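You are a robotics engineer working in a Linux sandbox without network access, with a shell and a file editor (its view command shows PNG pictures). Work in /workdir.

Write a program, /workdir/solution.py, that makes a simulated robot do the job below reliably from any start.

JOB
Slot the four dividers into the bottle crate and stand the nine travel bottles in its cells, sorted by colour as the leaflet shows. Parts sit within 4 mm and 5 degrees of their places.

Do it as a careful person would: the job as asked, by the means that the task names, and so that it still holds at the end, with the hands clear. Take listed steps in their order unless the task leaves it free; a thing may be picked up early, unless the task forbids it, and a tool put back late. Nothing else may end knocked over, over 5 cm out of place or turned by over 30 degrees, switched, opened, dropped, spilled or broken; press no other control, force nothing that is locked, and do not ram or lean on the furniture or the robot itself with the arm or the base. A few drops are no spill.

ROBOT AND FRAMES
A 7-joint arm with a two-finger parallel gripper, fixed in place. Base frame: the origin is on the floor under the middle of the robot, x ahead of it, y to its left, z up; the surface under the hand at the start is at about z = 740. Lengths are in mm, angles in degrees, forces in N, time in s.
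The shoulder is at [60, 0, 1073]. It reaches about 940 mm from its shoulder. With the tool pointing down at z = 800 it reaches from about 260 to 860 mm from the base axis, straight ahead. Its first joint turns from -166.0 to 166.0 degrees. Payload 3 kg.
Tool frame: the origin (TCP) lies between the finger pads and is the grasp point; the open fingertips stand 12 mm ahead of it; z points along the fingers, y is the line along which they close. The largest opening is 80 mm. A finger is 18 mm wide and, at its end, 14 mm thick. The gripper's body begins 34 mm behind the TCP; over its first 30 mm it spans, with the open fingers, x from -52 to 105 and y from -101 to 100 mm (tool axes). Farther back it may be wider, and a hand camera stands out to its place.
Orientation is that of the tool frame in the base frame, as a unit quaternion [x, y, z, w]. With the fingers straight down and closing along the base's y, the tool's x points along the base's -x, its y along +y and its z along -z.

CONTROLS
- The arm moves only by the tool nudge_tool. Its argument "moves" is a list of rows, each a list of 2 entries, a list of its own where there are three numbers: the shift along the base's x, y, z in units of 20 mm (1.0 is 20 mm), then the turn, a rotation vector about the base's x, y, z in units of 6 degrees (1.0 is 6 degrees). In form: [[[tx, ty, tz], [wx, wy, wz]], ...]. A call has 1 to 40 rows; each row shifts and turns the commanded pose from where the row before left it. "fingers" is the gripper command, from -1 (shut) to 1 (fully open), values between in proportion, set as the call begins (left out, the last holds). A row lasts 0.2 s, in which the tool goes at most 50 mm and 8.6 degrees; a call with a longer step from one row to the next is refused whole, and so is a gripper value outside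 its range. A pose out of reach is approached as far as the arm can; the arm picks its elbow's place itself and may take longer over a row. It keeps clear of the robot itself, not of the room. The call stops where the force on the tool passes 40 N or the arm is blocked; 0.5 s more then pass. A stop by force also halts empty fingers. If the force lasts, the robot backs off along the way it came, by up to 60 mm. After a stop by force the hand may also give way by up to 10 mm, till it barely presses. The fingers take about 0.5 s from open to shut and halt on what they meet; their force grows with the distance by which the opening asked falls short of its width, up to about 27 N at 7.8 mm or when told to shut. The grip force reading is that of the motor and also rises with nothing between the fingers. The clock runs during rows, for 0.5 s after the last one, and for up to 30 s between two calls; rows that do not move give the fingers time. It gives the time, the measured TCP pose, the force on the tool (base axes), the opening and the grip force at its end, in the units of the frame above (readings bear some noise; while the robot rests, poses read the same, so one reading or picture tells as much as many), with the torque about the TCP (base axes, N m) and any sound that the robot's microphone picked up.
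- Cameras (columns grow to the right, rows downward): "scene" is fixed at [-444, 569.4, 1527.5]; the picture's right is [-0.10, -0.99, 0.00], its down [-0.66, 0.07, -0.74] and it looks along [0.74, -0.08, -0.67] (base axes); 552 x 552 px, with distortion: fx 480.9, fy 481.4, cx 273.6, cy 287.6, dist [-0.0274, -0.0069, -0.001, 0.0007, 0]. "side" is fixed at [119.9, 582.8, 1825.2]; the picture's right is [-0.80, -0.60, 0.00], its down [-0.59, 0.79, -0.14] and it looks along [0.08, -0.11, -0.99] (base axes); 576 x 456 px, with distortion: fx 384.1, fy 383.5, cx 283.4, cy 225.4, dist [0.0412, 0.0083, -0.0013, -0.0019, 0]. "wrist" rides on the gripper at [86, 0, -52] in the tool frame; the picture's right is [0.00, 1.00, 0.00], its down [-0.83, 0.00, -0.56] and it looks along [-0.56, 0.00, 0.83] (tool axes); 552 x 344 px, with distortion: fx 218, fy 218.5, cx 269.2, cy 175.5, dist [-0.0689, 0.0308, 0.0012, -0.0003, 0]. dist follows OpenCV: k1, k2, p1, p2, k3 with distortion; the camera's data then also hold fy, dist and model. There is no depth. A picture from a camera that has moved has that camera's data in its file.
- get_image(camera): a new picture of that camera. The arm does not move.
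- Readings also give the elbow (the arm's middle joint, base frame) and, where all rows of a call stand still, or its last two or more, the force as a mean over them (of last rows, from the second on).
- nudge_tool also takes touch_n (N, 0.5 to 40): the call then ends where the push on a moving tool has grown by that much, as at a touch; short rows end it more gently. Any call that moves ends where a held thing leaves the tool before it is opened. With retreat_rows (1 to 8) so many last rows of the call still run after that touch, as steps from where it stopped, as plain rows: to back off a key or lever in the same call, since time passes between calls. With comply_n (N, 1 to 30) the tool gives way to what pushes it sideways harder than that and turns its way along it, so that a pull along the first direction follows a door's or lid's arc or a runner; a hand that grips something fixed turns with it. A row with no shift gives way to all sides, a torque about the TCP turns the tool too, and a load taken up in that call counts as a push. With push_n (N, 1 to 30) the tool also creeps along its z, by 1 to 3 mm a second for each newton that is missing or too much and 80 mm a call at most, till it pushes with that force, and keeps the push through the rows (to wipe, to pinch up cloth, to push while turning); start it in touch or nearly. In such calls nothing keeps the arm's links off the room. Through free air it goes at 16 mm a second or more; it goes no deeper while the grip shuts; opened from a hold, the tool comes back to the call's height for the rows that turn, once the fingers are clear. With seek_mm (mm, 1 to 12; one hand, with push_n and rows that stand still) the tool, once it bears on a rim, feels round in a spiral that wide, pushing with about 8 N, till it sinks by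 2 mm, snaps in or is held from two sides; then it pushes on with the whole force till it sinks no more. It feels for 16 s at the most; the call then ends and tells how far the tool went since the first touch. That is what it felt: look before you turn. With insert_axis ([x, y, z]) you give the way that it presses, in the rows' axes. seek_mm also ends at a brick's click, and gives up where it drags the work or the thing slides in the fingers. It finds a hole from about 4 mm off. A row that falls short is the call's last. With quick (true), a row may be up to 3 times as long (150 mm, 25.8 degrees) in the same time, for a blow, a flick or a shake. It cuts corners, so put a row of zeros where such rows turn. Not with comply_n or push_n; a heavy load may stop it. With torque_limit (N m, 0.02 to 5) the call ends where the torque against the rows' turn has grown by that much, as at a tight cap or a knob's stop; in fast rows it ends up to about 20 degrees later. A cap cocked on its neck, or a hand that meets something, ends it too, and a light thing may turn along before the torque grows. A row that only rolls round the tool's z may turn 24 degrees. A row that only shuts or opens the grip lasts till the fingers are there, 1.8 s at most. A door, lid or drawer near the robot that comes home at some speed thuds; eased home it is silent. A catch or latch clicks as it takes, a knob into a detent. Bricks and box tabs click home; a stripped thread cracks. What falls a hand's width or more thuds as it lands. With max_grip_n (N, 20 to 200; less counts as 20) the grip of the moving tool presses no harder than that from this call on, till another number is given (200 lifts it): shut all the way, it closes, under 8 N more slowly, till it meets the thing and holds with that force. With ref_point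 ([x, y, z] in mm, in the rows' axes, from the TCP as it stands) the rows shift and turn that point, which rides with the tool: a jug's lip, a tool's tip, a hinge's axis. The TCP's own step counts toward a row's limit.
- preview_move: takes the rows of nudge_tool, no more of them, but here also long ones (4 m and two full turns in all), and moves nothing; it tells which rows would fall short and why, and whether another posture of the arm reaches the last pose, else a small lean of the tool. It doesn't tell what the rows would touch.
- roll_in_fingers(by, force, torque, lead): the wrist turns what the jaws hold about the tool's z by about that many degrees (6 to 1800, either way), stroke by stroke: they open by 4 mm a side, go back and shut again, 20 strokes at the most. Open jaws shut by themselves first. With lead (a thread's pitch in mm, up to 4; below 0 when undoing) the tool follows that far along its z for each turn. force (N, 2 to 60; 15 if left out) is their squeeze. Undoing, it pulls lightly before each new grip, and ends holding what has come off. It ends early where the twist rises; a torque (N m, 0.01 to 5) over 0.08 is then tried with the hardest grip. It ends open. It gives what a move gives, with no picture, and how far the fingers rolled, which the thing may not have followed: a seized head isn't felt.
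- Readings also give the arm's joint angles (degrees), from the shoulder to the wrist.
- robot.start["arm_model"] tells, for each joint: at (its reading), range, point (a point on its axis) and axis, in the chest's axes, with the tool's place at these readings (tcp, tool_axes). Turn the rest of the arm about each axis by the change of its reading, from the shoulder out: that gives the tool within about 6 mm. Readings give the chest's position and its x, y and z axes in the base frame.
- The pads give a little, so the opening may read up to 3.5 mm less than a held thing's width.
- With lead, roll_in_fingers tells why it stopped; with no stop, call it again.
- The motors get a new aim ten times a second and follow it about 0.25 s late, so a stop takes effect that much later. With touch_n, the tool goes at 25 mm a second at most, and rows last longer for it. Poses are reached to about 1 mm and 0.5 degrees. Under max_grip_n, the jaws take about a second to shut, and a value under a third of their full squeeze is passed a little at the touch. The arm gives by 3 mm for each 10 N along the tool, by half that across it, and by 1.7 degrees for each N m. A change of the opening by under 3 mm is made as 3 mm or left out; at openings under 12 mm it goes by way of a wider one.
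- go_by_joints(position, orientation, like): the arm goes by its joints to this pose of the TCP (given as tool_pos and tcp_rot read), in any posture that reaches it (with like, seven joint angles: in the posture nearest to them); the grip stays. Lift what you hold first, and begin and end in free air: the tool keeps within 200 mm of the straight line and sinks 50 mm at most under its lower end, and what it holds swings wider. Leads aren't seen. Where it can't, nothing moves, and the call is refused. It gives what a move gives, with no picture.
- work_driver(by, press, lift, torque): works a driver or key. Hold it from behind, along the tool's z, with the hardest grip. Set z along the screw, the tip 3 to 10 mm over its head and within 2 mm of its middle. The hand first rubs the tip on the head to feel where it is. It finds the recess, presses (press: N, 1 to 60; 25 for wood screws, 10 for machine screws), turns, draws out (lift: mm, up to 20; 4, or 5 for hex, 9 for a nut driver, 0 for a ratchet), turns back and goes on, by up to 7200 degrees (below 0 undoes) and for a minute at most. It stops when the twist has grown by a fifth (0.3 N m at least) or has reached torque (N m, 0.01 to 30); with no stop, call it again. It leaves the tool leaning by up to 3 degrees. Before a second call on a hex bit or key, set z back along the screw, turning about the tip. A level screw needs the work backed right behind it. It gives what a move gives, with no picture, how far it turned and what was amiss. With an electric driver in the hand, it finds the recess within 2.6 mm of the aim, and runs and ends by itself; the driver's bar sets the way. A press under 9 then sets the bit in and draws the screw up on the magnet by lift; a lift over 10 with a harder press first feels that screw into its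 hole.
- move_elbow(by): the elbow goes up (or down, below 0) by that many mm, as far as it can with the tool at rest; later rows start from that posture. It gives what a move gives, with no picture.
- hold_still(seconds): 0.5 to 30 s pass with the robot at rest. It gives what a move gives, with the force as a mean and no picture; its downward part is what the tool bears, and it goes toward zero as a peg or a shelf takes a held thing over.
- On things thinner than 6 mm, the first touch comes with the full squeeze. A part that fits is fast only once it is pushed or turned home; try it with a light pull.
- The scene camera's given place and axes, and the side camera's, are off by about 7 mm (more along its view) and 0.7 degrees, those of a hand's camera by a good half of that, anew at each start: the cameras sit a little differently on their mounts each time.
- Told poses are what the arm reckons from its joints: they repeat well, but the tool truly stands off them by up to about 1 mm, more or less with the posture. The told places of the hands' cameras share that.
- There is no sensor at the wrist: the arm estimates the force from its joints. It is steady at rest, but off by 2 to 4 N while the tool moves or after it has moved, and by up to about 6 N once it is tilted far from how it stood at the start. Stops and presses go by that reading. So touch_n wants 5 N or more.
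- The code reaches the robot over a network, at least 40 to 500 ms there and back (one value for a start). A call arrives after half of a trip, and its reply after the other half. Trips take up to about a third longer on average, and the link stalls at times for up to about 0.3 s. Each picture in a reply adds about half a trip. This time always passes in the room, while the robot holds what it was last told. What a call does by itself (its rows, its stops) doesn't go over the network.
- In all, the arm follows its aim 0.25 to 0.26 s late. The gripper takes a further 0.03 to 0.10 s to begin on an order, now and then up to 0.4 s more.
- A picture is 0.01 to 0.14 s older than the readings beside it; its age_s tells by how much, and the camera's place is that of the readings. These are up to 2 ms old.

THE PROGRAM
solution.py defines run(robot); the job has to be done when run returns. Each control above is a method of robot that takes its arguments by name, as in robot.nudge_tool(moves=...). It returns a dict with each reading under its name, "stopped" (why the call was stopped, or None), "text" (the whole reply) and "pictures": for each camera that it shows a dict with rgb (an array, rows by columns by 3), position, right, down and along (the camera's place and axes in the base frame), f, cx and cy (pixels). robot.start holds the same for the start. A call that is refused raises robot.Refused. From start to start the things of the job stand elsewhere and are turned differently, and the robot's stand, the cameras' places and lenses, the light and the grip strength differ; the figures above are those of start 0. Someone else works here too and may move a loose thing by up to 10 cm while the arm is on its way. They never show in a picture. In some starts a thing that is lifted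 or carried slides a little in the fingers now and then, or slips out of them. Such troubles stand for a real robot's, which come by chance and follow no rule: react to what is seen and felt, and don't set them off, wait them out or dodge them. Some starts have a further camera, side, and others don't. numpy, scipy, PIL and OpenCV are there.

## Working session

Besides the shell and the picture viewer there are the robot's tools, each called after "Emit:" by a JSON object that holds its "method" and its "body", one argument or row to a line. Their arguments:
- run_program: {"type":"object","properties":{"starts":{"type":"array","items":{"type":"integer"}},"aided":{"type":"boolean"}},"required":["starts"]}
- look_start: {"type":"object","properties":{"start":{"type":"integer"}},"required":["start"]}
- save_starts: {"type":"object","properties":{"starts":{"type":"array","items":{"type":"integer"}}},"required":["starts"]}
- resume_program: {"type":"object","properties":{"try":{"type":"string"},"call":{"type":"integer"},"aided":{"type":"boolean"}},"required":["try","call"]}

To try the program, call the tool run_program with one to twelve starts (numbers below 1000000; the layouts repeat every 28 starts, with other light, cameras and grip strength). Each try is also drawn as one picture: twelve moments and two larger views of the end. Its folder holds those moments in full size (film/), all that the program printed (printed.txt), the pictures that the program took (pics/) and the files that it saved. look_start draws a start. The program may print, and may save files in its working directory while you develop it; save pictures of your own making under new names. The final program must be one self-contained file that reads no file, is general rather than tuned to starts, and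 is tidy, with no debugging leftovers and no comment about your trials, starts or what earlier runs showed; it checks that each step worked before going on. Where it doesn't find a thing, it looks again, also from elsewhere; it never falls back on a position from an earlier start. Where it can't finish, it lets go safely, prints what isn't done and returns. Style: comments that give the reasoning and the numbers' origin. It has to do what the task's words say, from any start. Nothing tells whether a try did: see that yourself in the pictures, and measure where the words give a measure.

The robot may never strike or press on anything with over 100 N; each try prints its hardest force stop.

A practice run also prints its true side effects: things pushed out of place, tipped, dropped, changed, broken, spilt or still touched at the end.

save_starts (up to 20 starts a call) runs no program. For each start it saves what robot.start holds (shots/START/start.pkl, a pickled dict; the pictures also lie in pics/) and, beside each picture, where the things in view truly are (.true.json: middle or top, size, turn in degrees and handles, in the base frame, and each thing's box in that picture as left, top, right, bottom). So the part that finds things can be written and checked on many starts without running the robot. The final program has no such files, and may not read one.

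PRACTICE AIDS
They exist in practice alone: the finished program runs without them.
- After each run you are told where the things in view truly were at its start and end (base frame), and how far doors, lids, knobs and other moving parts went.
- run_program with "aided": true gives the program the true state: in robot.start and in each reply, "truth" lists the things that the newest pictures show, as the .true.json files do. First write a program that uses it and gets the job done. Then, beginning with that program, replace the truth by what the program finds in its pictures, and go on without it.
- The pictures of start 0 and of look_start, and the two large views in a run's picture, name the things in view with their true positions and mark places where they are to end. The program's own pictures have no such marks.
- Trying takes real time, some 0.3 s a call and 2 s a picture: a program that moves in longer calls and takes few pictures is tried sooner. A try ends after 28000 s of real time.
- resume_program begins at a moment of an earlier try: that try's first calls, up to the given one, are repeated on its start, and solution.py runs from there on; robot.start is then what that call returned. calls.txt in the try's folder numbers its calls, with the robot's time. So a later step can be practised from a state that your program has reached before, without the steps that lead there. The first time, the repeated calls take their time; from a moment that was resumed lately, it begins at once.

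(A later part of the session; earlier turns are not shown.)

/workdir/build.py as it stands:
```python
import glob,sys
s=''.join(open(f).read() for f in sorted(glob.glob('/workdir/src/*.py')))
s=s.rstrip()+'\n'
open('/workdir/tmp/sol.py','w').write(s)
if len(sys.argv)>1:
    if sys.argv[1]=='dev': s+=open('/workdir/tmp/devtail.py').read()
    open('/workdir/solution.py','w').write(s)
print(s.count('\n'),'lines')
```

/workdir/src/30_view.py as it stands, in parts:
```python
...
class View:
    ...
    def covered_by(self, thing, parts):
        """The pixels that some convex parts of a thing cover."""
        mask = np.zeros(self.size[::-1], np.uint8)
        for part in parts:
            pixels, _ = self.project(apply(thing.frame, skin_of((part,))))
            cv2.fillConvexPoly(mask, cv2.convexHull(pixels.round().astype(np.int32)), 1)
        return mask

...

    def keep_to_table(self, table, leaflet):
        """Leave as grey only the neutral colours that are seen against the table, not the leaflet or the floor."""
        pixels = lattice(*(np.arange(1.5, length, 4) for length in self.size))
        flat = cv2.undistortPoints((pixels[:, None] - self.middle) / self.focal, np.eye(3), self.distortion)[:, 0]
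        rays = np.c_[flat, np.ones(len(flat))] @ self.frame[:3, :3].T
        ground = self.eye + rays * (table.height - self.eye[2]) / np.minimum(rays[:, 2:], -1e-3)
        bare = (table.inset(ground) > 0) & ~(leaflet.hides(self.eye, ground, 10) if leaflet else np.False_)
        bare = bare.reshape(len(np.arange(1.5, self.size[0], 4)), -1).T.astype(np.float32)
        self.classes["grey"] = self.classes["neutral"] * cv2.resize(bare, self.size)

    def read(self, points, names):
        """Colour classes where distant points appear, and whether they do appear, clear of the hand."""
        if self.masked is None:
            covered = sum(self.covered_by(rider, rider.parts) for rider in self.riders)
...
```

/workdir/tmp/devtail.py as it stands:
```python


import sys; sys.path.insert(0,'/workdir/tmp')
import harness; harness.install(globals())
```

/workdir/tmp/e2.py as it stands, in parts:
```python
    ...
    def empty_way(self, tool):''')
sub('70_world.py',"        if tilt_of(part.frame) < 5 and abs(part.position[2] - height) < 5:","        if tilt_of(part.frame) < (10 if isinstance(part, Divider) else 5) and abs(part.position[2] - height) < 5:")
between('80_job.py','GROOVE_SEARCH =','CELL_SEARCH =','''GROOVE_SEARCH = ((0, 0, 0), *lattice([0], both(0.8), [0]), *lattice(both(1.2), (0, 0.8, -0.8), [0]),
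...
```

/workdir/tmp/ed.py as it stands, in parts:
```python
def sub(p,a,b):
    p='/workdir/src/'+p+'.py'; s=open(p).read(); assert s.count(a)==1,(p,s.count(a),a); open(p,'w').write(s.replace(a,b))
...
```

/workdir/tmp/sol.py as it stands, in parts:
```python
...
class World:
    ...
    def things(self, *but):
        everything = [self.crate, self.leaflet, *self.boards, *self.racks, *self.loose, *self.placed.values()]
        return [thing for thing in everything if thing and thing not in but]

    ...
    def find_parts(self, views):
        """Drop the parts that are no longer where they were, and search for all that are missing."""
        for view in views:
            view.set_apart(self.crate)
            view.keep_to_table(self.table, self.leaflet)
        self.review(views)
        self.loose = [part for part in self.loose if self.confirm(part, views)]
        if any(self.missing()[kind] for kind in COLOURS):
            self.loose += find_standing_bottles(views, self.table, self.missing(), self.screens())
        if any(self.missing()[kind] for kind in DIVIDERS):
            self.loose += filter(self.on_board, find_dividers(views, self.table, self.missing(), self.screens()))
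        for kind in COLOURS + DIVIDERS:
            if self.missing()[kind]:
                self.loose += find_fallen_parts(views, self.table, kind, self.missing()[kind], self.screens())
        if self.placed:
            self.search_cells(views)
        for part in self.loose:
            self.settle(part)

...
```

```bash
cd /workdir; cat src/75_scout.py src/80_job.py
```

```text
# ---------------------------------------------------------------------------- getting about and looking

class Scout:
    """Takes the hand about at carrying height, and takes the pictures."""

    RINGS = ((350, 15), (520, 22), (680, 15))    # for a survey: the TCP's distance from the shoulder, and its lean
    SWEEP, WIDEST = 22.0, 100.0                  # degrees between its pictures, and from straight ahead at most

    def __init__(self, arm, world, planner):
        self.arm, self.world, self.planner = arm, world, planner
        self.way_out = []           # poses through which the hand gets back to carrying height
        self.azimuths = None
        self.calibrated = self.oriented = False

    def free_radius(self):
        """How far out the hand can swing round. Only the leaflet is high enough to be in a held part's way."""
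        if not (self.world.held and self.world.leaflet):
            return FAR
        skin = self.world.leaflet.skin
        high = skin[skin[:, 2] > self.world.table.height + CARRY - 2 * Bottle.HALF - 30]
        return np.clip(np.linalg.norm(high[:, :2] - self.arm.model.shoulder[:2], axis=1).min() - 110, 350, FAR)

    def rise(self):
        """Get back to carrying height the way the hand came."""
        way, self.way_out = self.way_out, []
        height = (self.world.table.height if self.world.table else NOMINAL_TABLE) + CARRY
        last = way[-1] if way else self.arm.aim
        way.append(self.arm.model.drawn_in(last, max(height, last[2, 3]), self.free_radius()))
        if max(gap_between(self.arm.aim, way[-1])) > 2 and not self.arm.attempt(*way):
            self.arm.move(way[-1])

    def go_over(self, frame):
        """Go to a pose at carrying height."""
        self.rise()
        gate = self.arm.model.drawn_in(frame, frame[2, 3], self.free_radius())
        self.arm.travel(gate)
        if gap_between(gate, frame)[0] > 1:
            self.arm.move(frame)

    def look(self, masked=True):
        """A picture; unless `masked`, the held part is not hidden from the fits."""
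        picture, held = self.arm.robot.get_image(camera="wrist")["pictures"]["wrist"], self.world.held
        riders = [Hand(self.arm.tool, self.arm.opening, whole=False)]
        if held:
            held.frame = self.arm.tool @ inverse(self.world.grip.held)
            riders += [held.at(held.frame)] * masked
        return View(picture, self.world.lens, riders)

    def look_at_held(self):
        """Measure how the part lies in the fingers.

        Its height and tilt there are known better from the grip than a picture tells, so it is only
        taken to have slid or swung where that fits clearly better.
        """
        view, part, tool = self.look(masked=False), self.world.held, self.arm.tool
        screens, best = self.world.screens(), part.at(part.frame)
        best_score = fit(best, [view], screens, GRIPPED[type(part)], (8, 5, 3, 2), about=tool)
        for slip in sorted(lattice((0, 8, -8, 16, -16), [0], (0, 8, 16, 24, -8), [0], (0, 8, -8), [0]), key=np.linalg.norm):
            if best_score > 0.82 - 0.005 * np.linalg.norm(slip):
                break
            guess = part.at(tool @ step_pose(slip) @ inverse(tool) @ part.frame)
            share = fit(guess, [view], screens, SLID[type(part)], (12, 8, 5, 3, 2), about=tool)
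            score = share - 0.1 - 0.004 * sum(gap_between(part.frame, guess.frame))
            if score > best_score:
                best, best_score = guess, score
        if best_score < 0.3:
            raise Trouble(f"the {part.name} lies strangely in the fingers")
        part.frame = best.frame
        self.world.grip = self.world.grip._replace(held=inverse(part.frame) @ tool)
        view.riders.append(best)
        return view

    def ring_point(self, azimuth, radius, height):
        out = radius * np.array([np.cos(np.radians(azimuth)), np.sin(np.radians(azimuth))])
        return np.r_[self.arm.model.shoulder[:2] + out, height]

    def look_from(self, azimuth, radius, lean, yaw=0.0):
        self.go_over(pointing_down(self.ring_point(azimuth, radius, NOMINAL_TABLE + CARRY + 10), azimuth + yaw, lean))
        return self.look()

    def sweep(self):
        """Pictures along the first ring, to either side for as long as the table goes on."""
        start = heading(self.arm.tool[:3, 3] - self.arm.model.shoulder)
        views = {start: self.look_from(start, *self.RINGS[0])}
        for step in (-self.SWEEP, self.SWEEP):
            azimuth = start
            while abs(azimuth + step) < self.WIDEST:
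                wedge = lattice(azimuth + step * np.linspace(1, 2.2, 8), range(300, 900, 20), [NOMINAL_TABLE])
                if poll([views[azimuth]], np.array([self.ring_point(*at) for at in wedge]), ["table"])["table"].mean() < 0.06:
                    break
                azimuth += step
                views[azimuth] = self.look_from(azimuth, *self.RINGS[0])
        self.azimuths = sorted(views)
        return list(views.values())

    def look_round(self, yaw):
        """Pictures of the whole table from rings round the robot; with a yaw, from between the usual places."""
        views = [] if self.azimuths else self.sweep()
        for radius, lean in self.RINGS[bool(views):]:
            radius = min(radius, self.free_radius())
            here = heading(self.arm.tool[:3, 3] - self.arm.model.shoulder)
            backward = abs(self.azimuths[0] - here) > abs(self.azimuths[-1] - here)
            for azimuth in self.azimuths[::-1 if backward else 1]:
                views.append(self.look_from(azimuth + yaw / 5, radius, lean, yaw))
        return views

    def look_at(self, point, yaw, lean, height):
        """A picture with the point a little above its middle, clear of the fingers; None if the hand cannot get there."""
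        frame = pointing_down((0, 0, height), yaw, lean)
        eye, ray = apply(frame, (86, 0, -52)), frame[:3, :3] @ (-0.42, 0, 0.91)
        frame = shift(*(point - eye - ray * (point[2] - eye[2]) / ray[2])) @ frame
        room = self.planner.room()
        way = [frame, room.over(frame)]
        if not (room.reaches(way) and room.clears(Hand(frame, Hand.WIDEST), way, 15)):
            return None
        self.go_over(way[-1])
        self.way_out = way[1:]
        self.arm.move(frame)
        return self.look()

    def look_at_crate(self, angles, height):
        """Pictures of the crate, for pairs of the tool's yaw from the crate's side and its lean."""
        crate = self.world.crate
        outward = heading(crate.position - self.arm.model.shoulder)
        front = outward + wrap(heading(crate.frame[:3, 1]) - outward, 180)
        top = apply(crate.frame, (0, 0, Crate.HEIGHT))
        views = [self.look_at(top, front + yaw, lean, crate.position[2] + height) for yaw, lean in angles]
        return [view for view in views if view]

    def survey(self):
        """Find everything anew; what is not found is looked for from other places as well."""
        world, views = self.world, []
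        if not world.held:
            self.rise()
            self.arm.set_fingers(Hand.WIDEST)
        for yaw in (0, -45, 45):
            views += self.look_round(yaw)
            if not world.find_fixtures(views):
                continue
            if not self.calibrated:
                close = self.look_at_crate(((-60, 0), (0, 25), (90, 0), (90, 25), (0, 0)), 210)
                self.calibrated = len(close) > 2 and calibrate(world.lens, world.crate, close, ()) > 0.6
                world.table.height = world.crate.position[2]
                views += close
                world.find_fixtures(views)
            world.find_parts(views)
            self.oriented = self.oriented or face_label(world.crate, views, world.screens(world.crate))
            if self.calibrated and self.oriented and not +world.missing():
                return
        if not (world.crate and self.calibrated and self.oriented):
            raise Trouble("the crate or its label was not found")


# ---------------------------------------------------------------------------- the job

# For lowering a part: how far over its seat it first meets something, by how much its foot may
# then be off along and across it, and where to try next (x, y, yaw) if it lands on a rim.
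Entry = namedtuple("Entry", "height play search")
GROOVE_SEARCH = ((0, 0, 0), *lattice([0], both(0.8), [0]), *lattice(both(1.2), (0, 0.8, -0.8), [0]),
                 *lattice([0], [0], both(0.5)), *lattice([0], both(1.6), [0]), *lattice(both(2.4), [0], [0]))
CELL_SEARCH = ((0, 0, 0), (0, 0, 0), (3, 0, 0), (-3, 0, 0), (0, 2.5, 0), (0, -2.5, 0))
ENTRIES = {"long": Entry(Crate.HEIGHT - Crate.FLOOR, (0.5, 0.4), GROOVE_SEARCH),    # grooves leave 0.7 mm a side
           "short": Entry(Divider.HEIGHT, (0.5, 0.4), GROOVE_SEARCH),
           **dict.fromkeys(COLOURS, Entry(Divider.HEIGHT, (1.5, 1.5), CELL_SEARCH))}    # cells leave 3 mm a side


class Job:
    """Looks, plans one move, makes it and checks it, till all places are filled."""

    STEPS = 60          # the job takes 13 moves, and up to 4 more for each fallen bottle
    OFF_CENTRE = 2.9    # the job's 4 mm, less twice the error of the measurement

    def __init__(self, robot):
        self.arm, self.world = Arm(robot), World()
        self.planner = Planner(self.arm.model, self.world)
        self.scout = Scout(self.arm, self.world, self.planner)
        self.sure = False           # whether the world is known well enough to plan in it
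        self.reseated = Counter()   # by place

    def refit(self, part, views):
        """Follow a resting part over the table. A few views do not tell its height and tilt well."""
        screens, racked = self.world.screens(part), isinstance(part, Divider) and part.stands
        freedom, about = (IN_RACK, None) if racked else (RESTING, pose(part.position))
        fit(part, views, screens, freedom, (12, 8, 5, 3, 2), about)
        still_there = fit(part.at(part.frame), views[-1:], screens, freedom, (2,), about) > 0.5
        if not still_there or racked and divider_quality(part, views, screens) < 0.2:
            raise Trouble(f"the {part.name} is no longer where it was")
        if part in self.world.loose:
            self.world.settle(part)

    def approach(self, move):
        """Look from aside, look from near and bring the fingers to the part. Tells whether the plan held on those looks."""
        world, arm, scout, part, grip = self.world, self.arm, self.scout, move.part, move.grip
        room, views = self.planner.room(part, tight=True), []
        scout.go_over(room.beside(room.empty_way(part.frame @ grip.frame)[1]))
        arm.set_fingers(move.opening)
        for stage in (1, 0):
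            views.append(scout.look())
            world.watch(views[-1])
            self.refit(part, views)
            way = room.empty_way(part.frame @ grip.frame)
            if not room.admits(part, way[0], move.opening):
                return False
            arm.move(way[stage + 1])
            scout.way_out = way[stage + 1:]
            # A fingertip may find the ground, or a rack's rail, a little early.
            if not arm.feel(way[stage]) and gap_between(arm.tool, way[0])[0] > 6:
                raise Trouble(f"the hand met something on its way to the {part.name}")
        return True

    def drag(self, move):
        arm = self.arm
        if arm.feel(shift(z=-12) @ arm.aim):
            raise Trouble(f"the fingers did not find the {move.part.name}")
        arm.attempt(shift(*(move.goal.frame[:3, 3] - move.part.position)) @ arm.aim, pace=0.15, push_n=arm.TOUCH)
        self.scout.way_out = [shift(z=BACK_OFF) @ arm.aim]
        self.world.remove(move.part)
        self.sure = False

    def pick(self, move):
        world, arm, part, grip = self.world, self.arm, move.part, move.grip
        if grip.width == Divider.HEIGHT:    # its edges are 3 mm thick, so the fingertips go down to what it lies on
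            arm.feel(arm.aim @ shift(z=8))
        arm.grip()
        if not (arm.holding and grip.width - 7 < arm.opening < grip.width + 4):
            arm.set_fingers(move.opening)
            raise Trouble(f"the fingers missed the {part.name}")
        # The pads centre the part between them; along them it stays as the tool's real pose has met it.
        off = inverse(part.frame @ grip.frame) @ arm.tool
        held = grip.held @ shift(x=off[0, 3], z=off[2, 3]) @ turn(Y, rotation_vector(off)[1])
        if isinstance(part, Divider) and part.stands and world.on_board(part):
            world.racks.append(Rack(part))
        world.remove(part)
        world.held, world.grip = part, grip._replace(held=held)
        self.planner.parked.discard(part)
        self.scout.way_out = self.planner.room().laden_way(arm.aim)[1:]
        arm.move(shift(z=25) @ arm.aim, pace=0.1)

    def aim_held(self, frame):
        """The pose to command so that the held part comes to a frame, allowing for the arm's present error."""
        return frame @ self.world.grip.held @ inverse(self.arm.tool) @ self.arm.aim

    def set_aside(self, goal):
        """Carry the held part to a free spot, low over the table if there is a way, and set it down by feel."""
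        world, arm, scout, part = self.world, self.arm, self.scout, self.world.held
        room, tool = self.planner.room(tight=True), goal.frame @ world.grip.held
        shortcut = scout.way_out and room.shortcut(part, world.grip, shift(z=-25) @ arm.aim, tool)
        if shortcut:
            scout.way_out = []
            arm.move(*shortcut, pace=0.3)
        else:
            scout.go_over(room.over(tool))
        scout.way_out = room.laden_way(tool)[1:]
        world.watch(scout.look())
        way = [tool] if shortcut else [scout.way_out[0], tool]
        if not arm.feel(*way) and gap_between(arm.tool, tool)[0] > 30:      # it may have slid down a little
            raise Trouble(f"the {part.name} met something on its way down")

    def carry(self, goal):
        """Bring the held part over its place; gives the goal, revised for how the part then lies in the fingers."""
        world, scout, part = self.world, self.scout, self.world.held
        scout.go_over(self.planner.room().over(goal.frame @ world.grip.held))
        view = scout.look_at_held()
        world.watch(view)
        if not world.follow_crate([view]) and view.sees(world.crate.rim)[1].mean() > 0.2:
            world.doubt(world.crate, "the crate")
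        room = self.planner.room(tight=True)
        for other in self.planner.place_goals(goal.place):
            if gap_between(other.frame, goal.frame)[1] < 90 and room.can_leave(part, world.grip, other):
                scout.way_out = room.laden_way(other.frame @ world.grip.held)[1:]
                self.arm.move(scout.way_out[-1])
                return other
        raise Trouble(f"the {part.name} has shifted in the fingers")

    def lower(self, goal):
        """Bring the held part down into its place, steering by pictures that show both it and the crate.

        The camera's errors then cancel. Where the part lands on a rim, it is lifted and tried a little to the side.
        """
        world, arm, part = self.world, self.arm, self.world.held
        entry, in_crate = ENTRIES[part.kind], inverse(world.crate.frame) @ goal.frame
        hover = entry.height + 6 - goal.drop

        def target(height, offset=(0, 0, 0)):
            return shift(z=height) @ world.crate.frame @ in_crate @ upright(*offset[:2], 0, offset[2])

        def look():
            world.follow_crate([self.scout.look_at_held()])     # where bottles hide the crate, it stays as it was seen

        if not arm.feel(*(target(height) @ world.grip.held for height in (90, hover + 12))):
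            raise Trouble(f"the {part.name} met something on its way down")
        # A touch turns a divider that is held far from its middle, so it is not tried for long.
        for offset in entry.search[:3 if abs(world.grip.held[0, 3]) > 30 else None]:
            for _ in range(4):
                arm.settle(self.aim_held(target(hover, offset)))
                look()
                off = apply(inverse(target(hover, offset)) @ part.frame, part.foot) - part.foot
                if np.all(np.abs(off[:, :2]) < entry.play):
                    break
            seat = self.aim_held(target(0, offset))
            if arm.feel(seat) or gap_between(arm.tool, seat)[0] < 3:
                return
            look()      # it may have slid down in the fingers, and be home already
            if part.position[2] < target(3)[2, 3]:
                return
            arm.move(shift(z=target(hover + 4)[2, 3] - part.position[2]) @ arm.aim, pace=0.3)
        raise Trouble(f"the {part.name} did not go down into its place")

    def release(self):
        world, arm, part = self.world, self.arm, self.world.held
        arm.set_fingers(world.grip.width + RELEASE)
        world.held = None
        world.loose.append(part)
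        self.scout.way_out = self.planner.room().empty_way(arm.aim)[1:]
        arm.attempt(self.scout.way_out.pop(0), pace=0.3)

    def check_centring(self, places, views):
        """A cell has more play than the job allows: a bottle that stands too far to one side is to be set in again."""
        world = self.world
        for place in places:
            if place[0] in COLOURS and self.reseated[place] < 2:
                part, frame = world.placed[place], world.measure(place, views)
                if gap_between(frame, part.frame)[0] > self.OFF_CENTRE:
                    self.reseated[place] += 1
                    world.remove(part)
                    world.loose.append(part.at(frame))

    def check(self, part, goal):
        """See from near, and from higher up and aside, that a part has stayed where it was let go."""
        world, arm, scout = self.world, self.arm, self.scout
        part.frame = shift(z=-goal.drop) @ goal.frame
        arm.set_fingers(60)
        views = [scout.look()]
        scout.way_out.append(self.planner.room(tight=True).beside(scout.way_out[-1]))
        scout.rise()
        views.append(scout.look())
        # Edge-on, pictures hardly tell a divider's height; the hand does, if it has followed it all the way down.
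        freedom = SEATED if isinstance(part, Divider) and goal.drop < 1 else IN_PLACE
        if fit(part, views, world.screens(part), freedom, (10, 6, 4, 3, 2)) < 0.3:
            raise Trouble(f"the {part.name} has not stayed where it was put")
        world.settle(part)
        if goal.place in world.placed:
            world.follow_crate(views)
            self.check_centring([goal.place], views)
        elif goal.place:
            raise Trouble(f"the {part.name} does not sit in its place")
        elif part.stands:
            self.planner.parked.add(part)

    def put(self, goal):
        part = self.world.held
        if goal.place:
            goal = self.carry(goal)
            self.lower(goal)
        else:
            self.set_aside(goal)
        self.release()
        self.check(part, goal)

    def make(self, move):
        self.planner.failures.append((move.part.position, move.grip.frame))
        try:
            if not self.approach(move):
                return
            if not move.grip.width:
                return self.drag(move)
            self.pick(move)
        except Trouble:
            self.world.remove(move.part)    # it is searched for afresh, as it may have been seen wrongly
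            raise
        self.put(move.goal)
        self.planner.failures.pop()

    def let_go(self):
        """Set the held part down by feel on a free spot, however it lies in the fingers."""
        _, x, y, azimuth = self.planner.room().free_spots(self.arm.tool[:3, 3])[0]
        over = pointing_down((x, y, self.world.table.height + CARRY), azimuth)
        self.scout.go_over(over)
        self.arm.feel(shift(z=20 - CARRY) @ over)
        self.world.held.frame = self.arm.tool @ inverse(self.world.grip.held)
        self.release()

    def level_held(self, goal):
        """Stand the held divider on the table, where it settles level between the loosened fingers, and grip it anew."""
        arm, part = self.arm, self.world.held
        self.set_aside(goal)
        arm.set_fingers(12)
        part.frame = shift(z=-goal.drop) @ goal.frame
        grips = [grip for grip in divider_grips(part.kind) if grip.cost == 0]
        grip = min(grips, key=lambda grip: gap_between(arm.tool, part.frame @ grip.frame)[1])
        arm.move(part.frame @ grip.frame, pace=0.15)
        self.pick(Move(0, part, grip, 12, goal))

    def go_on_with_held(self, place, setbacks):
        """After a setback, try the place again: a divider once it is levelled. A bottle is then put aside, to be gripped anew."""
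        divider = isinstance(self.world.held, Divider)
        goal = setbacks <= 4 and self.planner.goal_for_held(place if setbacks <= 2 and not divider else None)
        if goal and divider:
            self.level_held(goal)
            goal = self.planner.goal_for_held(place)
        if not goal or divider and not goal.place:
            self.let_go()
            raise Trouble("a part had to be set down")
        self.put(goal)

    def inspect(self):
        """A last look at the filled crate; tells whether all is well."""
        world = self.world
        views = self.scout.look_at_crate(((0, 25), (-60, 0), (60, 15)), CARRY - 40)
        world.follow_crate(views)
        world.review(views)
        if world.undone():
            raise Trouble("a bottle is not seen in its place")
        self.check_centring(PLACES, views)
        return not world.undone()

    def work(self):
        world, setbacks = self.world, 0
        fruitless = Counter()       # by kind: how often no move was found
        for _ in range(self.STEPS):
            try:
                if not self.sure:
                    self.scout.survey()
                    self.sure = True
                if not world.undone() and self.inspect():
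                    return
                # A bottle that cannot be had may come to light once the others are out of the way.
                place = min(world.undone(), key=lambda place: place[0] in COLOURS and fruitless[place[0]] // 2)
                if fruitless[place[0]] >= 4:
                    return
                if world.held:
                    self.go_on_with_held(place, setbacks)
                    continue
                move, setbacks = self.planner.choose(place), 0
                if not move:
                    fruitless[place[0]] += 1
                    raise Trouble(f"no way was found to fetch a {place[0]} part")
                self.make(move)
            except (Trouble, self.arm.robot.Refused) as trouble:
                print(f"Looking again: {trouble}.")
                self.sure, setbacks = False, setbacks + 1
                if not self.arm.holding:
                    world.held = None
                if setbacks > 8:
                    return

    def finish(self):
        """Leave the hand empty and clear of everything."""
        try:
            if self.world.held:
                self.let_go()
            self.scout.rise()
        except (Trouble, self.arm.robot.Refused) as trouble:
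            print(f"The hand could not be cleared: {trouble}.")


def run(robot):
    job = Job(robot)
    job.work()
    job.finish()
    if job.world.undone():
        print("Not in place:", ", ".join(kind + (" divider" if kind in DIVIDERS else " bottle") for kind, _ in job.world.undone()))
```

```bash
cd /workdir; cat tmp/a15.py; cat tmp/a14.py; cat tmp/harness.py; cat tmp/sm.py; ls runs | tail -20
```

```text
from a14 import *
import sol
L0=sol.locate_divider
def L(*a):
    t=time.time(); r=L0(*a); print('(q %.2f)'%r[0],end=' '); return r
sol.locate_divider=L
for run,k,kind in [('017_start300',1,'short'),('016_start35',2,'long'),('020_start293',1,'long'),('020_start293',2,'long'),('020_start293',3,'long'),('020_start291',1,'long'),('020_start291',6,'long'),('020_start290',3,'short'),('020_start303',3,'short')]:
    a,b=surveys(run)[k]; w,V=views_of(run,a,b); V=V[:15]
    w.loose=[p for p in w.loose if isinstance(p,Bottle) or w.on_board(p) and p.stands]
    for v in V: v.keep_to_table(w.table,w.leaflet)
    t=time.time(); F=find_fallen_parts(V,w.table,kind,1,w.screens())
    for f in F:
        c=apply(f.frame,(0,0,-35)); T=[t for v in V for t in v.d['truth'] if kind in t['name']]; T=min(T,key=lambda t:np.linalg.norm(c-t['centre']))
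        print(run,k,c-T['centre'],'tilt %.0f/%d'%(tilt_of(f.frame),T['tilt']),'pq %.2f'%plate_quality(f,V,w.screens()),'%.0fs'%(time.time()-t))
    if not F: print(run,k,'NONE')
from rw import *
import re
def views_of(run,a,b):
    w,d=world_of(R(run,b)); lens=w.lens
    V=[view_of(R(run,n),lens) for n in range(a,b)]
    for v in V: v.set_apart(w.crate)
    return w,V
def surveys(run):
    t=open('/workdir/runs/%s/trace.txt'%run).read()
    return list(zip(map(int,re.findall(r'survey from v(\d+)',t)),map(int,re.findall(r'surveyed to v(\d+)',t))))
if __name__=='__main__':
  for run,k in [('017_start300',1),('017_start300',0),('017_start280',0),('017_start281',0),('017_start282',0),('017_start284',0),('017_start285',0),('016_start76',0),('016_start74',0),('016_start135',0)]:
    a,b=surveys(run)[k]; w,V=views_of(run,a,b); out=[]
    for p in w.loose:
        if isinstance(p,Divider):
            s=fit(p,V,w.screens(p),IN_RACK,(3,2)); out.append('%s %.2f*%.2f%s'%(p.kind,s,divider_quality(p,V,w.screens(p)),p.position.round() if k else ''))
    print(run,len(V),out)
"""dev instrumentation: logs to trace.txt, saves views"""
import time,pickle,traceback,numpy as np,cv2,os
np.set_printoptions(precision=2,suppress=True,linewidth=200)
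def install(G):
    Job,Arm,World,Scout,Planner=G['Job'],G['Arm'],G['World'],G['Scout'],G['Planner']; S=dict(t0=time.time(),truth=[],n=0,t=0,job=None,views=[],call=0)
    out=open('trace.txt','w')
    def log(*a): print('%4d %4d c%d'%(time.time()-S['t0'],S['t'],S['call']),*a,file=out,flush=True)
    G['log']=log
    def err(th):
        D=isinstance(th,G['Divider']); name='crate' if isinstance(th,G['Crate']) else getattr(th,'kind',None)
        c=G['apply'](th.frame,(0,0,-35 if D else 27 if name=='crate' else 0))
        T=[t for t in S['truth'] if name and name in t['name']]
        s='%s@%s tilt%.1f'%(name,c.round(1),G['tilt_of'](th.frame))
        if T:
            t=min(T,key=lambda t:np.linalg.norm(c-t['centre']))
            s+=' err%s yaw%.1f ttilt%s'%(((c-t['centre'])@th.frame[:3,:3]).round(1),G['wrap'](G['heading'](th.frame[:3,0])-t['yaw'],180),t['tilt'])
        return s
    class R:
        def __init__(s,r): s.r=r; s.start=r.start; s.Refused=r.Refused
        def __getattr__(s,k):
            f=getattr(s.r,k)
            def g(**kw):
                S['call']+=1
                try: x=f(**kw)
                except s.r.Refused as e: log('   ! refused',k,str(e)[:80],{a:np.round(b,2) for a,b in kw.items() if a!='moves'},S.get('joints')); raise
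                S['t']=x.get('t',S['t']); S['joints']=x.get('joint angles')
                if k=='get_image': S['truth']=x.get('truth',[]); S['pic']=x['pictures']['wrist']
                elif x.get('stopped') or any('reach' in kk or 'sound' in kk for kk in x): log('   !',k,(x.get('stopped') or '').replace('the force on the tool changed by as much as was asked','TOUCH').split(';')[0],[ (kk,x[kk]) for kk in x if 'reach' in kk or 'sound' in kk],x['tool_pos'],x['wrist_force'],x['ft_torque'],x['finger_gap'])
                return x
            return g
    def wrapm(cls,name,before=None,after=None):
        f=getattr(cls,name)
        def g(self,*a,**k):
            if before: before(self,*a,**k)
            r=f(self,*a,**k)
            if after: after(self,r,*a,**k)
            return r
        setattr(cls,name,g)
    def after_look(j,v,*a,**k):
        v.raw=S['pic']['rgb']; v.n=S['n']; S['n']+=1; S['last']=v
        pickle.dump(dict(pic=S['pic'],tool=j.arm.tool,opening=j.arm.opening,truth=S['truth'],lens=j.world.lens.__dict__,
             things=[(type(t).__name__,getattr(t,'kind',None),t.frame) for t in j.world.things()],
             table=j.world.table and (j.world.table.outline.corners,j.world.table.height),held=j.world.held and (type(j.world.held).__name__,j.world.held.kind,j.world.held.frame)),open('v%03d.pkl'%v.n,'wb'))
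    wrapm(Scout,'look',after=after_look)
    wrapm(Scout,'survey',lambda j:log('survey from v%d'%S['n']),lambda j,r:log('surveyed to v%d'%S['n'],dict(+j.world.missing()),np.round(j.azimuths),'table %.1f'%j.world.table.height,'boards',len(j.world.boards),bool(j.world.leaflet),[(p.kind,round(G['tilt_of'](p.frame))) for p in j.world.loose if G['tilt_of'](p.frame)>5]))
    def pm(j,m,place):
        if not m: return log('NOMOVE',place)
        t=m.part.frame@m.grip.frame; u=m.goal.frame@m.grip.held
        log('MOVE',place,m.part.kind,m.part.position.round(),'tilt %d'%G['tilt_of'](m.part.frame),'grip',m.grip.frame[:3,3].round(),'w %d'%m.grip.width,'open %d'%m.opening,'lean %d/%d'%(G['tool_lean'](t),G['tool_lean'](u)),'->',m.goal.place,m.goal.frame[:3,3].round(),'tilt %d'%G['tilt_of'](m.goal.frame),'d%d'%m.goal.drop)
    wrapm(Planner,'choose',after=pm)
    f0=G['fit']
    def fit(th,views,*a,**k):
        b=th.frame; r=f0(th,views,*a,**k)
        if S.get('quiet'): S['shares'].append(r)
        if 0<len(views)<=3 and hasattr(views[-1],'n') and not S.get('quiet'):
            d=G['inverse'](b)@th.frame
            log('   fit v%d'%views[-1].n,'%.2f'%r,'d',np.r_[d[:3,3],G['rotation_vector'](d)].round(1),err(th))
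        return r
    G['fit']=fit
    def lb(j): S['quiet']=True; S['h0']=j.world.grip.held
    def la(j,r):
        S['quiet']=False; d=j.world.grip.held; d=G['inverse'](d)@S['h0']
        log('   held v%d'%r.n,'%.2f/%d'%(max(S['shares']),len(S['shares'])),'d',np.r_[d[:3,3],G['rotation_vector'](d)].round(1),err(j.world.held)); S['shares']=[]
    wrapm(Scout,'look_at_held',lb,la); S['shares']=[]
    wrapm(G['Room'],'shortcut',after=lambda s,r,*a:log('   shortcut',r and len(r)))
    wrapm(Arm,'grip',after=lambda a,r:log('   grip',a.opening,a.force))
    wrapm(Arm,'set_fingers',after=lambda a,r,o:None)
    def am(w,r,place,views):
        F=w.crate.place(*place); T=[t for t in S['truth'] if 'travel' in t['name']]; C=[t for t in S['truth'] if 'crate' in t['name']]; e=''
        if T and C:
            t=min(T,key=lambda t:np.linalg.norm(F[:3,3]-t['centre'])); Fc=G['upright'](*C[0]['centre'],C[0]['yaw']+(0 if abs(G['wrap'](C[0]['yaw']-G['heading'](F[:3,0])))<90 else 180))
            p=G['apply'](G['inverse'](Fc),t['centre']); e='true(%.1f,%.1f) yaw %.1f'%(G['wrap'](p[0],61),G['wrap'](p[1],40),G['wrap'](t['yaw']-C[0]['yaw'],180))
        d=G['inverse'](F)@r; log('   CELL',place,'(%.1f,%.1f) yaw %.1f'%(d[0,3],d[1,3],G['heading'](d[:3,0])),e)
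    wrapm(World,'measure',after=am)
    run0=G['run']; pr=print
    def myprint(*a): S['quiet']=False; S['shares']=[]; log('PRINT',*a)
    G['print']=myprint
    def run(robot):
        try: run0(R(robot))
        except BaseException: log(traceback.format_exc()); raise
        log('END')
    G['run']=run
    # practice only: let dividers fall on purpose, to have scenes for the recovery
    if os.path.exists('/workdir/tmp/INJECT'):
        cfg=eval(open('/workdir/tmp/INJECT').read()); carry0=Job.carry; choose0=Planner.choose; N=dict(n=0)
        def carry(j,goal):
            if 'rng' not in N: N['rng']=np.random.default_rng(int(abs(j.world.crate.position[0])*1000))
            part=j.world.held; N['n']+=1
            if isinstance(part,G['Divider']) and N['n'] in cfg['which']:
                f=N['rng'].choice(cfg['f']); j.scout.rise(); a=j.arm.joints; b=j.arm.model.solve(j.planner.room().over(goal.frame@j.world.grip.held),slack=5)
                j.arm.travel(j.arm.model.chain(a+f*(b-a))[0]@G['shift'](z=float(N['rng'].uniform(0,cfg['low'])))); log('PRINT INJECT %.2f'%f)
                j.arm.set_fingers(20); raise G['Trouble']('injected')
            return carry0(j,goal)
        class Done(BaseException): pass
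        def choose(p,place):
            if place[0] not in G['DIVIDERS']: raise Done
            return choose0(p,place)
        Job.carry=carry; Planner.choose=choose; work0=Job.work
        def work(j):
            try: work0(j)
            except Done: pass
        Job.work=work
"""compact summary of runs: one token per move, troubles spelled out"""
import sys,re,glob
for pat in sys.argv[1:]:
  for d in sorted(glob.glob('/workdir/runs/'+pat+'*')):
    out=[]; cells={}
    for l in open(d+'/trace.txt'):
        c=re.search(r' c(\d+) ',l); c=c and c.group(1)
        if ' MOVE ' in l:
            m=re.search(r"\) (\w+) \[.*?\] tilt (\d+) grip .* w (\d+) .*lean (\S+) -> (None|\('\w+', (-?\d)\)).*tilt (\d+) d(\d+)",l)
            k,t,w,le,pl,row,t2,dr=m.groups()
            out.append('%s%s%s%s%s'%(k[0],row if row else '~' if w=='0' else '*' if int(t2)<8 else '_','x' if 44<int(w)<51 else 'E' if w=='70' else '','(t%s)'%t if int(t)>8 else '','d'+dr if int(dr)>2 else ''))
        elif 'NOMOVE' in l: out.append('NOMOVE')
        elif 'PRINT' in l and 'no way was' not in l and 'injected' not in l: out.append('\n     c%s[%s]'%(c,l.split('PRINT ')[1].replace('Looking again: ','').replace('is no longer where it was','GONE').replace('the part slipped out of the fingers','SLIP').strip()[:70]))
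        elif 'surveyed' in l:
            m=re.search(r'to v(\d+) (\{.*?\}).*boards (\d) (\w+) (.*)',l); out.append('<v%s%s%s%s%s>'%(m[1],m[2].replace('{}',''),'' if m[3]=='2' else ' b'+m[3],'' if m[4]=='True' else ' NOLEAF',re.sub(r"[()'\[\], ]|ink|eal|range",'',m[5]).join('  ').rstrip()))
        elif 'refused' in l: out.append('REFUSED')
        elif '! nudge' in l: out.append('!' if 'TOUCH' in l else '\n     c%s!!%s'%(c,l.split('nudge_tool')[1][:50]))
        elif '! go_by' in l: out.append('!!go')
        elif ' held ' in l:
            v=[float(x) for x in re.search(r'd \[(.*?)\]',l)[1].split()]
            if max(map(abs,v[:3]))>4 or max(map(abs,v[3:]))>4: out.append('slid(c%s %.0f,%.0f,r%.0f,%.0f)'%(c,v[0],v[2],v[4],v[5]))
        elif 'CELL' in l:
            m=re.search(r"CELL \('(\w)\w+', (-?\d)\) \((\S+),(\S+)\) yaw (\S+)",l); cells[m[1]+m[2]]=((float(m[3])**2+float(m[4])**2)**.5,abs(float(m[5])))
        elif 'Traceback' in l: out.append('CRASH')
        elif ' END' in l: out.append('END %ss'%l.split()[0])
    print(d.split('/')[-1],' '.join(out),'| off %.1f yaw %.1f'%tuple(max(v[i] for v in cells.values()) for i in (0,1)) if cells else '')
015_start122
015_start135
016_start122
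016_start135
016_start35
016_start44
016_start74
016_start76
017_start280
017_start281
017_start282
017_start284
017_start285
017_start300
018_start35
019_start35
020_start290
020_start291
020_start293
020_start303
```

```bash
cd /workdir; cat tmp/ed.py; python3 - <<'E'
import sys; sys.path.insert(0,'tmp')
from ed import *
sub('30_view','''    def keep_to_table(self, table, leaflet):
        """Leave as grey only the neutral colours that are seen against the table, not the leaflet or the floor."""
''','''    def keep_to_table(self, table, leaflet, known):
        """Leave as grey only the neutral colours that are seen against the table, not the leaflet or the floor.

        Where known dividers account for them they count half, which speaks neither for nor against another one.
        """
''')
sub('30_view','''        self.classes["grey"] = self.classes["neutral"] * cv2.resize(bare, self.size)
''','''        self.classes["grey"] = self.classes["neutral"] * cv2.resize(bare, self.size)
        for divider in known:
            covered = cv2.dilate(self.covered_by(divider, divider.parts), np.ones((3, 3))) > 0
            self.classes["grey"][covered] = np.minimum(self.classes["grey"][covered], 0.4)
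''')
sub('70_world','''            view.keep_to_table(self.table, self.leaflet)
''','''            view.keep_to_table(self.table, self.leaflet, [thing for thing in self.things() if isinstance(thing, Divider) and thing.stands])
''')
E
sed -i 's/v.keep_to_table(w.table,w.leaflet)/v.keep_to_table(w.table,w.leaflet,[t for t in w.things() if isinstance(t,Divider) and t.stands])/' tmp/a15.py
python3 build.py; cd tmp; time python3 a15.py
```

```text
def sub(p,a,b):
    p='/workdir/src/'+p+'.py'; s=open(p).read(); assert s.count(a)==1,(p,s.count(a),a); open(p,'w').write(s.replace(a,b))
def between(p,a,b,new):
    p='/workdir/src/'+p+'.py'; s=open(p).read(); i=s.index(a); j=s.index(b,i) if b else len(s); open(p,'w').write(s[:i]+new+s[j:])
2262 lines
(q 0.84) 017_start300 1 [ 4.57 -0.02  1.48] tilt 74/75 pq 0.83 4s
(q 0.99) 016_start35 2 [ 0.21 -0.   -0.48] tilt 90/91 pq 0.93 4s
(q 0.95) 020_start293 1 [-1.55  1.5   1.79] tilt 91/90 pq 0.91 4s
(q 0.84) 020_start293 2 [-0.64  1.03 -0.49] tilt 39/39 pq 0.55 4s
(q 0.83) 020_start293 3 [-0.63  0.96  0.03] tilt 39/39 pq 0.54 4s
(q 0.74) 020_start291 1 [1.42 0.26 0.38] tilt 52/52 pq 0.47 4s
(q 0.95) 020_start291 6 [ 0.18 -1.25 -0.63] tilt 95/93 pq 0.89 4s
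(q 0.69) 020_start290 3 [ 1.5   0.61 -1.31] tilt 9/9 pq 0.39 4s
(q 1.00) 020_start303 3 [ 1.35 -0.84 -1.04] tilt 109/108 pq 0.86 3s
real	0m39.904s
user	1m7.511s
sys	0m0.542s
```

```bash
cd /workdir; python3 build.py dev
```

```text
2266 lines
```

Emit:
{"method": "run_program", "body": {
  "starts": [293,290,304,307],
  "aided": true
}}

```text
start 293: the program ran to its end; ended at 611 s after 313 calls; force stops 0; side effects: none; picture: runs/021_start293/film.png
truly, at the start (base frame, mm): long divider middle [211.0, 797.0, 783.0], turned -40.0 degrees; short divider middle [131.0, 700.0, 783.0], turned -40.0 degrees; long divider middle [203.0, 724.0, 783.0], turned -40.0 degrees; short divider middle [122.0, 626.0, 783.0], turned -40.0 degrees; pink travel bottle middle [548.0, 257.0, 814.0], turned -168.0 degrees; pink travel bottle middle [434.0, 258.0, 814.0], turned -110.0 degrees; pink travel bottle middle [719.0, 274.0, 814.0], turned -124.0 degrees; teal travel bottle middle [596.0, 410.0, 814.0], turned -45.0 degrees; teal travel bottle middle [627.0, 203.0, 814.0], turned -29.0 degrees; teal travel bottle middle [493.0, 197.0, 814.0], turned -151.0 degrees; orange travel bottle middle [540.0, 143.0, 814.0], turned -94.0 degrees; orange travel bottle middle [659.0, 317.0, 814.0], turned 21.0 degrees; orange travel bottle middle [510.0, 319.0, 814.0], turned -48.0 degrees; parts board middle [579.0, 263.0, 744.0], turned -39.0 degrees; bottle crate middle [357.0, 456.0, 767.0], turned -45.0 degrees
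truly, at the end (base frame, mm): long divider middle [525.0, 434.0, 747.0], turned -131.0 degrees; short divider middle [131.0, 700.0, 783.0], turned -40.0 degrees; long divider middle [372.0, 470.0, 784.0], turned 135.0 degrees; short divider middle [122.0, 626.0, 783.0], turned -40.0 degrees; pink travel bottle middle [548.0, 257.0, 814.0], turned -168.0 degrees; pink travel bottle middle [434.0, 258.0, 814.0], turned -110.0 degrees; pink travel bottle middle [719.0, 274.0, 814.0], turned -124.0 degrees; teal travel bottle middle [596.0, 410.0, 814.0], turned -45.0 degrees; teal travel bottle middle [627.0, 203.0, 814.0], turned -29.0 degrees; teal travel bottle middle [493.0, 197.0, 814.0], turned -151.0 degrees; orange travel bottle middle [540.0, 143.0, 814.0], turned -94.0 degrees; orange travel bottle middle [659.0, 317.0, 814.0], turned 21.0 degrees; orange travel bottle middle [510.0, 319.0, 814.0], turned -48.0 degrees; parts board middle [166.0, 711.0, 751.0], turned -40.0 degrees

start 290: the program ran to its end; ended at 545 s after 295 calls; force stops 0; side effects: none; picture: runs/021_start290/film.png
truly, at the start (base frame, mm): long divider middle [130.0, 708.0, 783.0], turned -44.0 degrees; short divider middle [43.0, 617.0, 783.0], turned -44.0 degrees; long divider middle [116.0, 636.0, 783.0], turned -44.0 degrees; short divider middle [29.0, 544.0, 783.0], turned -44.0 degrees; pink travel bottle middle [489.0, 203.0, 814.0], turned 134.0 degrees; pink travel bottle middle [331.0, 187.0, 814.0], turned 91.0 degrees; pink travel bottle middle [564.0, 226.0, 814.0], turned -122.0 degrees; teal travel bottle middle [486.0, 288.0, 814.0], turned 60.0 degrees; teal travel bottle middle [583.0, 117.0, 814.0], turned 62.0 degrees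; teal travel bottle middle [426.0, 115.0, 814.0], turned -47.0 degrees; orange travel bottle middle [492.0, 78.0, 814.0], turned 110.0 degrees; orange travel bottle middle [584.0, 311.0, 806.0], turned -64.0 degrees; orange travel bottle middle [413.0, 204.0, 814.0], turned -29.0 degrees; bottle crate middle [286.0, 385.0, 767.0], turned -45.0 degrees; leaflet middle [584.0, 550.0, 873.0], turned -54.0 degrees
truly, at the end (base frame, mm): long divider middle [250.0, 531.0, 741.0], turned -135.0 degrees; short divider middle [43.0, 617.0, 783.0], turned -44.0 degrees; long divider middle [301.0, 399.0, 784.0], turned 135.0 degrees; short divider middle [29.0, 544.0, 783.0], turned -44.0 degrees; pink travel bottle middle [489.0, 203.0, 814.0], turned 134.0 degrees; pink travel bottle middle [331.0, 187.0, 814.0], turned 91.0 degrees; pink travel bottle middle [564.0, 226.0, 814.0], turned -122.0 degrees; teal travel bottle middle [486.0, 288.0, 814.0], turned 60.0 degrees; teal travel bottle middle [583.0, 117.0, 814.0], turned 62.0 degrees; teal travel bottle middle [426.0, 115.0, 814.0], turned -47.0 degrees; orange travel bottle middle [492.0, 78.0, 814.0], turned 110.0 degrees; orange travel bottle middle [584.0, 311.0, 806.0], turned -64.0 degrees; orange travel bottle middle [413.0, 204.0, 814.0], turned -29.0 degrees

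start 304: the program ran to its end; ended at 817 s after 469 calls; force stops 0; side effects: none; picture: runs/021_start304/film.png
truly, at the start (base frame, mm): long divider middle [590.0, 503.0, 783.0], turned -105.0 degrees; short divider middle [468.0, 536.0, 783.0], turned -105.0 degrees; long divider middle [520.0, 480.0, 783.0], turned -105.0 degrees; short divider middle [398.0, 513.0, 783.0], turned -105.0 degrees; pink travel bottle middle [454.0, -76.0, 814.0], turned -87.0 degrees; pink travel bottle middle [411.0, 23.0, 814.0], turned 118.0 degrees; pink travel bottle middle [635.0, -164.0, 806.0], turned -175.0 degrees; teal travel bottle middle [563.0, 28.0, 814.0], turned -140.0 degrees; teal travel bottle middle [471.0, -174.0, 814.0], turned 46.0 degrees; teal travel bottle middle [394.0, -56.0, 814.0], turned 79.0 degrees; orange travel bottle middle [394.0, -144.0, 814.0], turned 60.0 degrees; orange travel bottle middle [536.0, -92.0, 814.0], turned 139.0 degrees; orange travel bottle middle [486.0, 10.0, 814.0], turned -100.0 degrees; bottle crate middle [475.0, 220.0, 767.0], turned -90.0 degrees; parts board middle [493.0, 508.0, 751.0], turned -105.0 degrees
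truly, at the end (base frame, mm): long divider middle [495.0, 219.0, 784.0], turned -90.0 degrees; short divider middle [475.0, 251.0, 784.0], turned 0.0 degrees; long divider middle [455.0, 220.0, 784.0], turned -90.0 degrees; short divider middle [475.0, 189.0, 784.0], turned -180.0 degrees; pink travel bottle middle [454.0, -76.0, 814.0], turned -87.0 degrees; pink travel bottle middle [411.0, 23.0, 814.0], turned 118.0 degrees; pink travel bottle middle [635.0, -165.0, 806.0], turned -175.0 degrees; teal travel bottle middle [563.0, 28.0, 814.0], turned -140.0 degrees; teal travel bottle middle [471.0, -174.0, 814.0], turned 46.0 degrees; teal travel bottle middle [394.0, -56.0, 814.0], turned 79.0 degrees; orange travel bottle middle [394.0, -144.0, 814.0], turned 60.0 degrees; orange travel bottle middle [536.0, -92.0, 814.0], turned 139.0 degrees; orange travel bottle middle [486.0, 10.0, 814.0], turned -100.0 degrees; bottle crate middle [475.0, 220.0, 767.0], turned -90.0 degrees; parts board middle [454.0, -76.0, 744.0], turned -93.0 degrees; leaflet middle [845.0, 197.0, 873.0], turned -88.0 degrees

start 307: the program ran to its end; ended at 2580 s after 1354 calls; force stops 1, the hardest at 40 N; side effects: none; picture: runs/021_start307/film.png
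truly, at the start (base frame, mm): long divider middle [647.0, 615.0, 783.0], turned -83.0 degrees; short divider middle [522.0, 599.0, 783.0], turned -83.0 degrees; long divider middle [590.0, 567.0, 783.0], turned -83.0 degrees; short divider middle [465.0, 552.0, 783.0], turned -83.0 degrees; pink travel bottle middle [534.0, -61.0, 814.0], turned -82.0 degrees; pink travel bottle middle [439.0, 23.0, 814.0], turned -82.0 degrees; pink travel bottle middle [629.0, -166.0, 814.0], turned -171.0 degrees; teal travel bottle middle [580.0, 65.0, 814.0], turned -79.0 degrees; teal travel bottle middle [537.0, -149.0, 814.0], turned -97.0 degrees; teal travel bottle middle [417.0, -39.0, 814.0], turned 1.0 degrees; orange travel bottle middle [475.0, -167.0, 814.0], turned 135.0 degrees; orange travel bottle middle [617.0, -74.0, 814.0], turned 35.0 degrees; orange travel bottle middle [530.0, 27.0, 814.0], turned -97.0 degrees; parts board middle [534.0, -61.0, 744.0], turned -88.0 degrees; bottle crate middle [525.0, 220.0, 767.0], turned -90.0 degrees
truly, at the end (base frame, mm): long divider middle [473.0, 165.0, 784.0], turned -89.0 degrees; short divider middle [452.0, 196.0, 784.0], turned 1.0 degrees; long divider middle [433.0, 164.0, 784.0], turned 91.0 degrees; short divider middle [453.0, 135.0, 784.0], turned -179.0 degrees; pink travel bottle middle [533.0, -62.0, 814.0], turned -80.0 degrees; pink travel bottle middle [439.0, 23.0, 814.0], turned -82.0 degrees; pink travel bottle middle [629.0, -166.0, 814.0], turned -171.0 degrees; teal travel bottle middle [541.0, -281.0, 806.0], turned -30.0 degrees; teal travel bottle middle [537.0, -149.0, 814.0], turned -97.0 degrees; teal travel bottle middle [417.0, -40.0, 814.0], turned 1.0 degrees; orange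 travel bottle middle [475.0, -168.0, 814.0], turned 135.0 degrees; orange travel bottle middle [617.0, -74.0, 814.0], turned 35.0 degrees; orange travel bottle middle [530.0, 26.0, 814.0], turned -97.0 degrees
```

```bash
cd /workdir; python3 tmp/sm.py 021
```

```text
021_start290 <v20> l1 
     c64[INJECT 0.50] <v37 long83> l1 l_E(t82) ! 
     c139[the fingers missed the long divider.] <v63 long91> NOMOVE <v78 long92> NOMOVE <v93 long92> NOMOVE <v108 long91> NOMOVE <v123 long92> 
     c295[Not in place: long divider, short divider, short divider, pink bottle,] END 399s 
021_start293 <v20> l1 
     c63[INJECT 0.90] <v37 long94> l_E(t93) l1 l-1(t90) 
     c156[INJECT 0.25] <v66 long83> NOMOVE <v81 long83> NOMOVE <v96 long83> NOMOVE <v111 long82> NOMOVE <v126 long83> 
     c313[Not in place: long divider, short divider, short divider, pink bottle,] END 443s 
021_start304 <v23> l1 
     c71[INJECT 0.25] <v43 long41> l1(t40) ! 
     c119[the hand met something on its way to the long divider.] <v63 long51> l1(t50) l-1 
     c194[INJECT 0.00] <v89> l-1 s1 
     c276[INJECT 0.90] <v118 short90> s1d12 s_E(t89) ! s-1(t89) 
     c377[INJECT 0.00] <v150 short91> s_E(t90) ! s-1(t90) 
     c469[Not in place: pink bottle, pink bottle, pink bottle, teal bottle, teal] END 449s 
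021_start307 <v20 long56> l_E(t56) 
     c56[the long divider GONE.] <v36> l1 
     c100[INJECT 0.25] <v53 long176> l~(t176) ! <v70 long91> l1 l_E(t91) ! l-1(t90) 
     c240[INJECT 0.25] <v101 t36long91> t*(t36) l_E(t90) l-1(t90) s1 
     c353[INJECT 0.50] <v135 short91> s1 s~(t91) ! 
     c421!! stopped in row 4: the force on the tool passed it <v158 short91> s~(t90) ! <v175 short92> s~(t91) ! <v192 short91> s~(t91) ! <v209 short91> s~(t90) ! <v226 short91> s~(t91) ! <v243 short91> s_E(t91) ! s-1(t89) 
     c707[INJECT 1.00] <v265 short180> s~(t179) ! <v282 short180> s~(t179) ! <v299 short179> s~(t179) 
     c830[the crate GONE.] <v315 short179> s~(t179) 
     c865[the crate GONE.] <v331 short180> s~(t179) ! <v348 short180> s~(t179) NOMOVE <v365 short180> s~(t179) ! <v382 short180> s~(t179) ! <v399 short180> NOMOVE <v414 short179> s~(t179) ! <v431 short180> s~(t179) ! <v448 short180> s~(t179) ! <v465 short180> s~(t179) ! <v482 short169> s~(t168) ! <v499 short178> s~(t178) ! <v516> 
     c1354[Not in place: pink bottle, pink bottle, pink bottle, teal bottle, teal] END 1518s 
```

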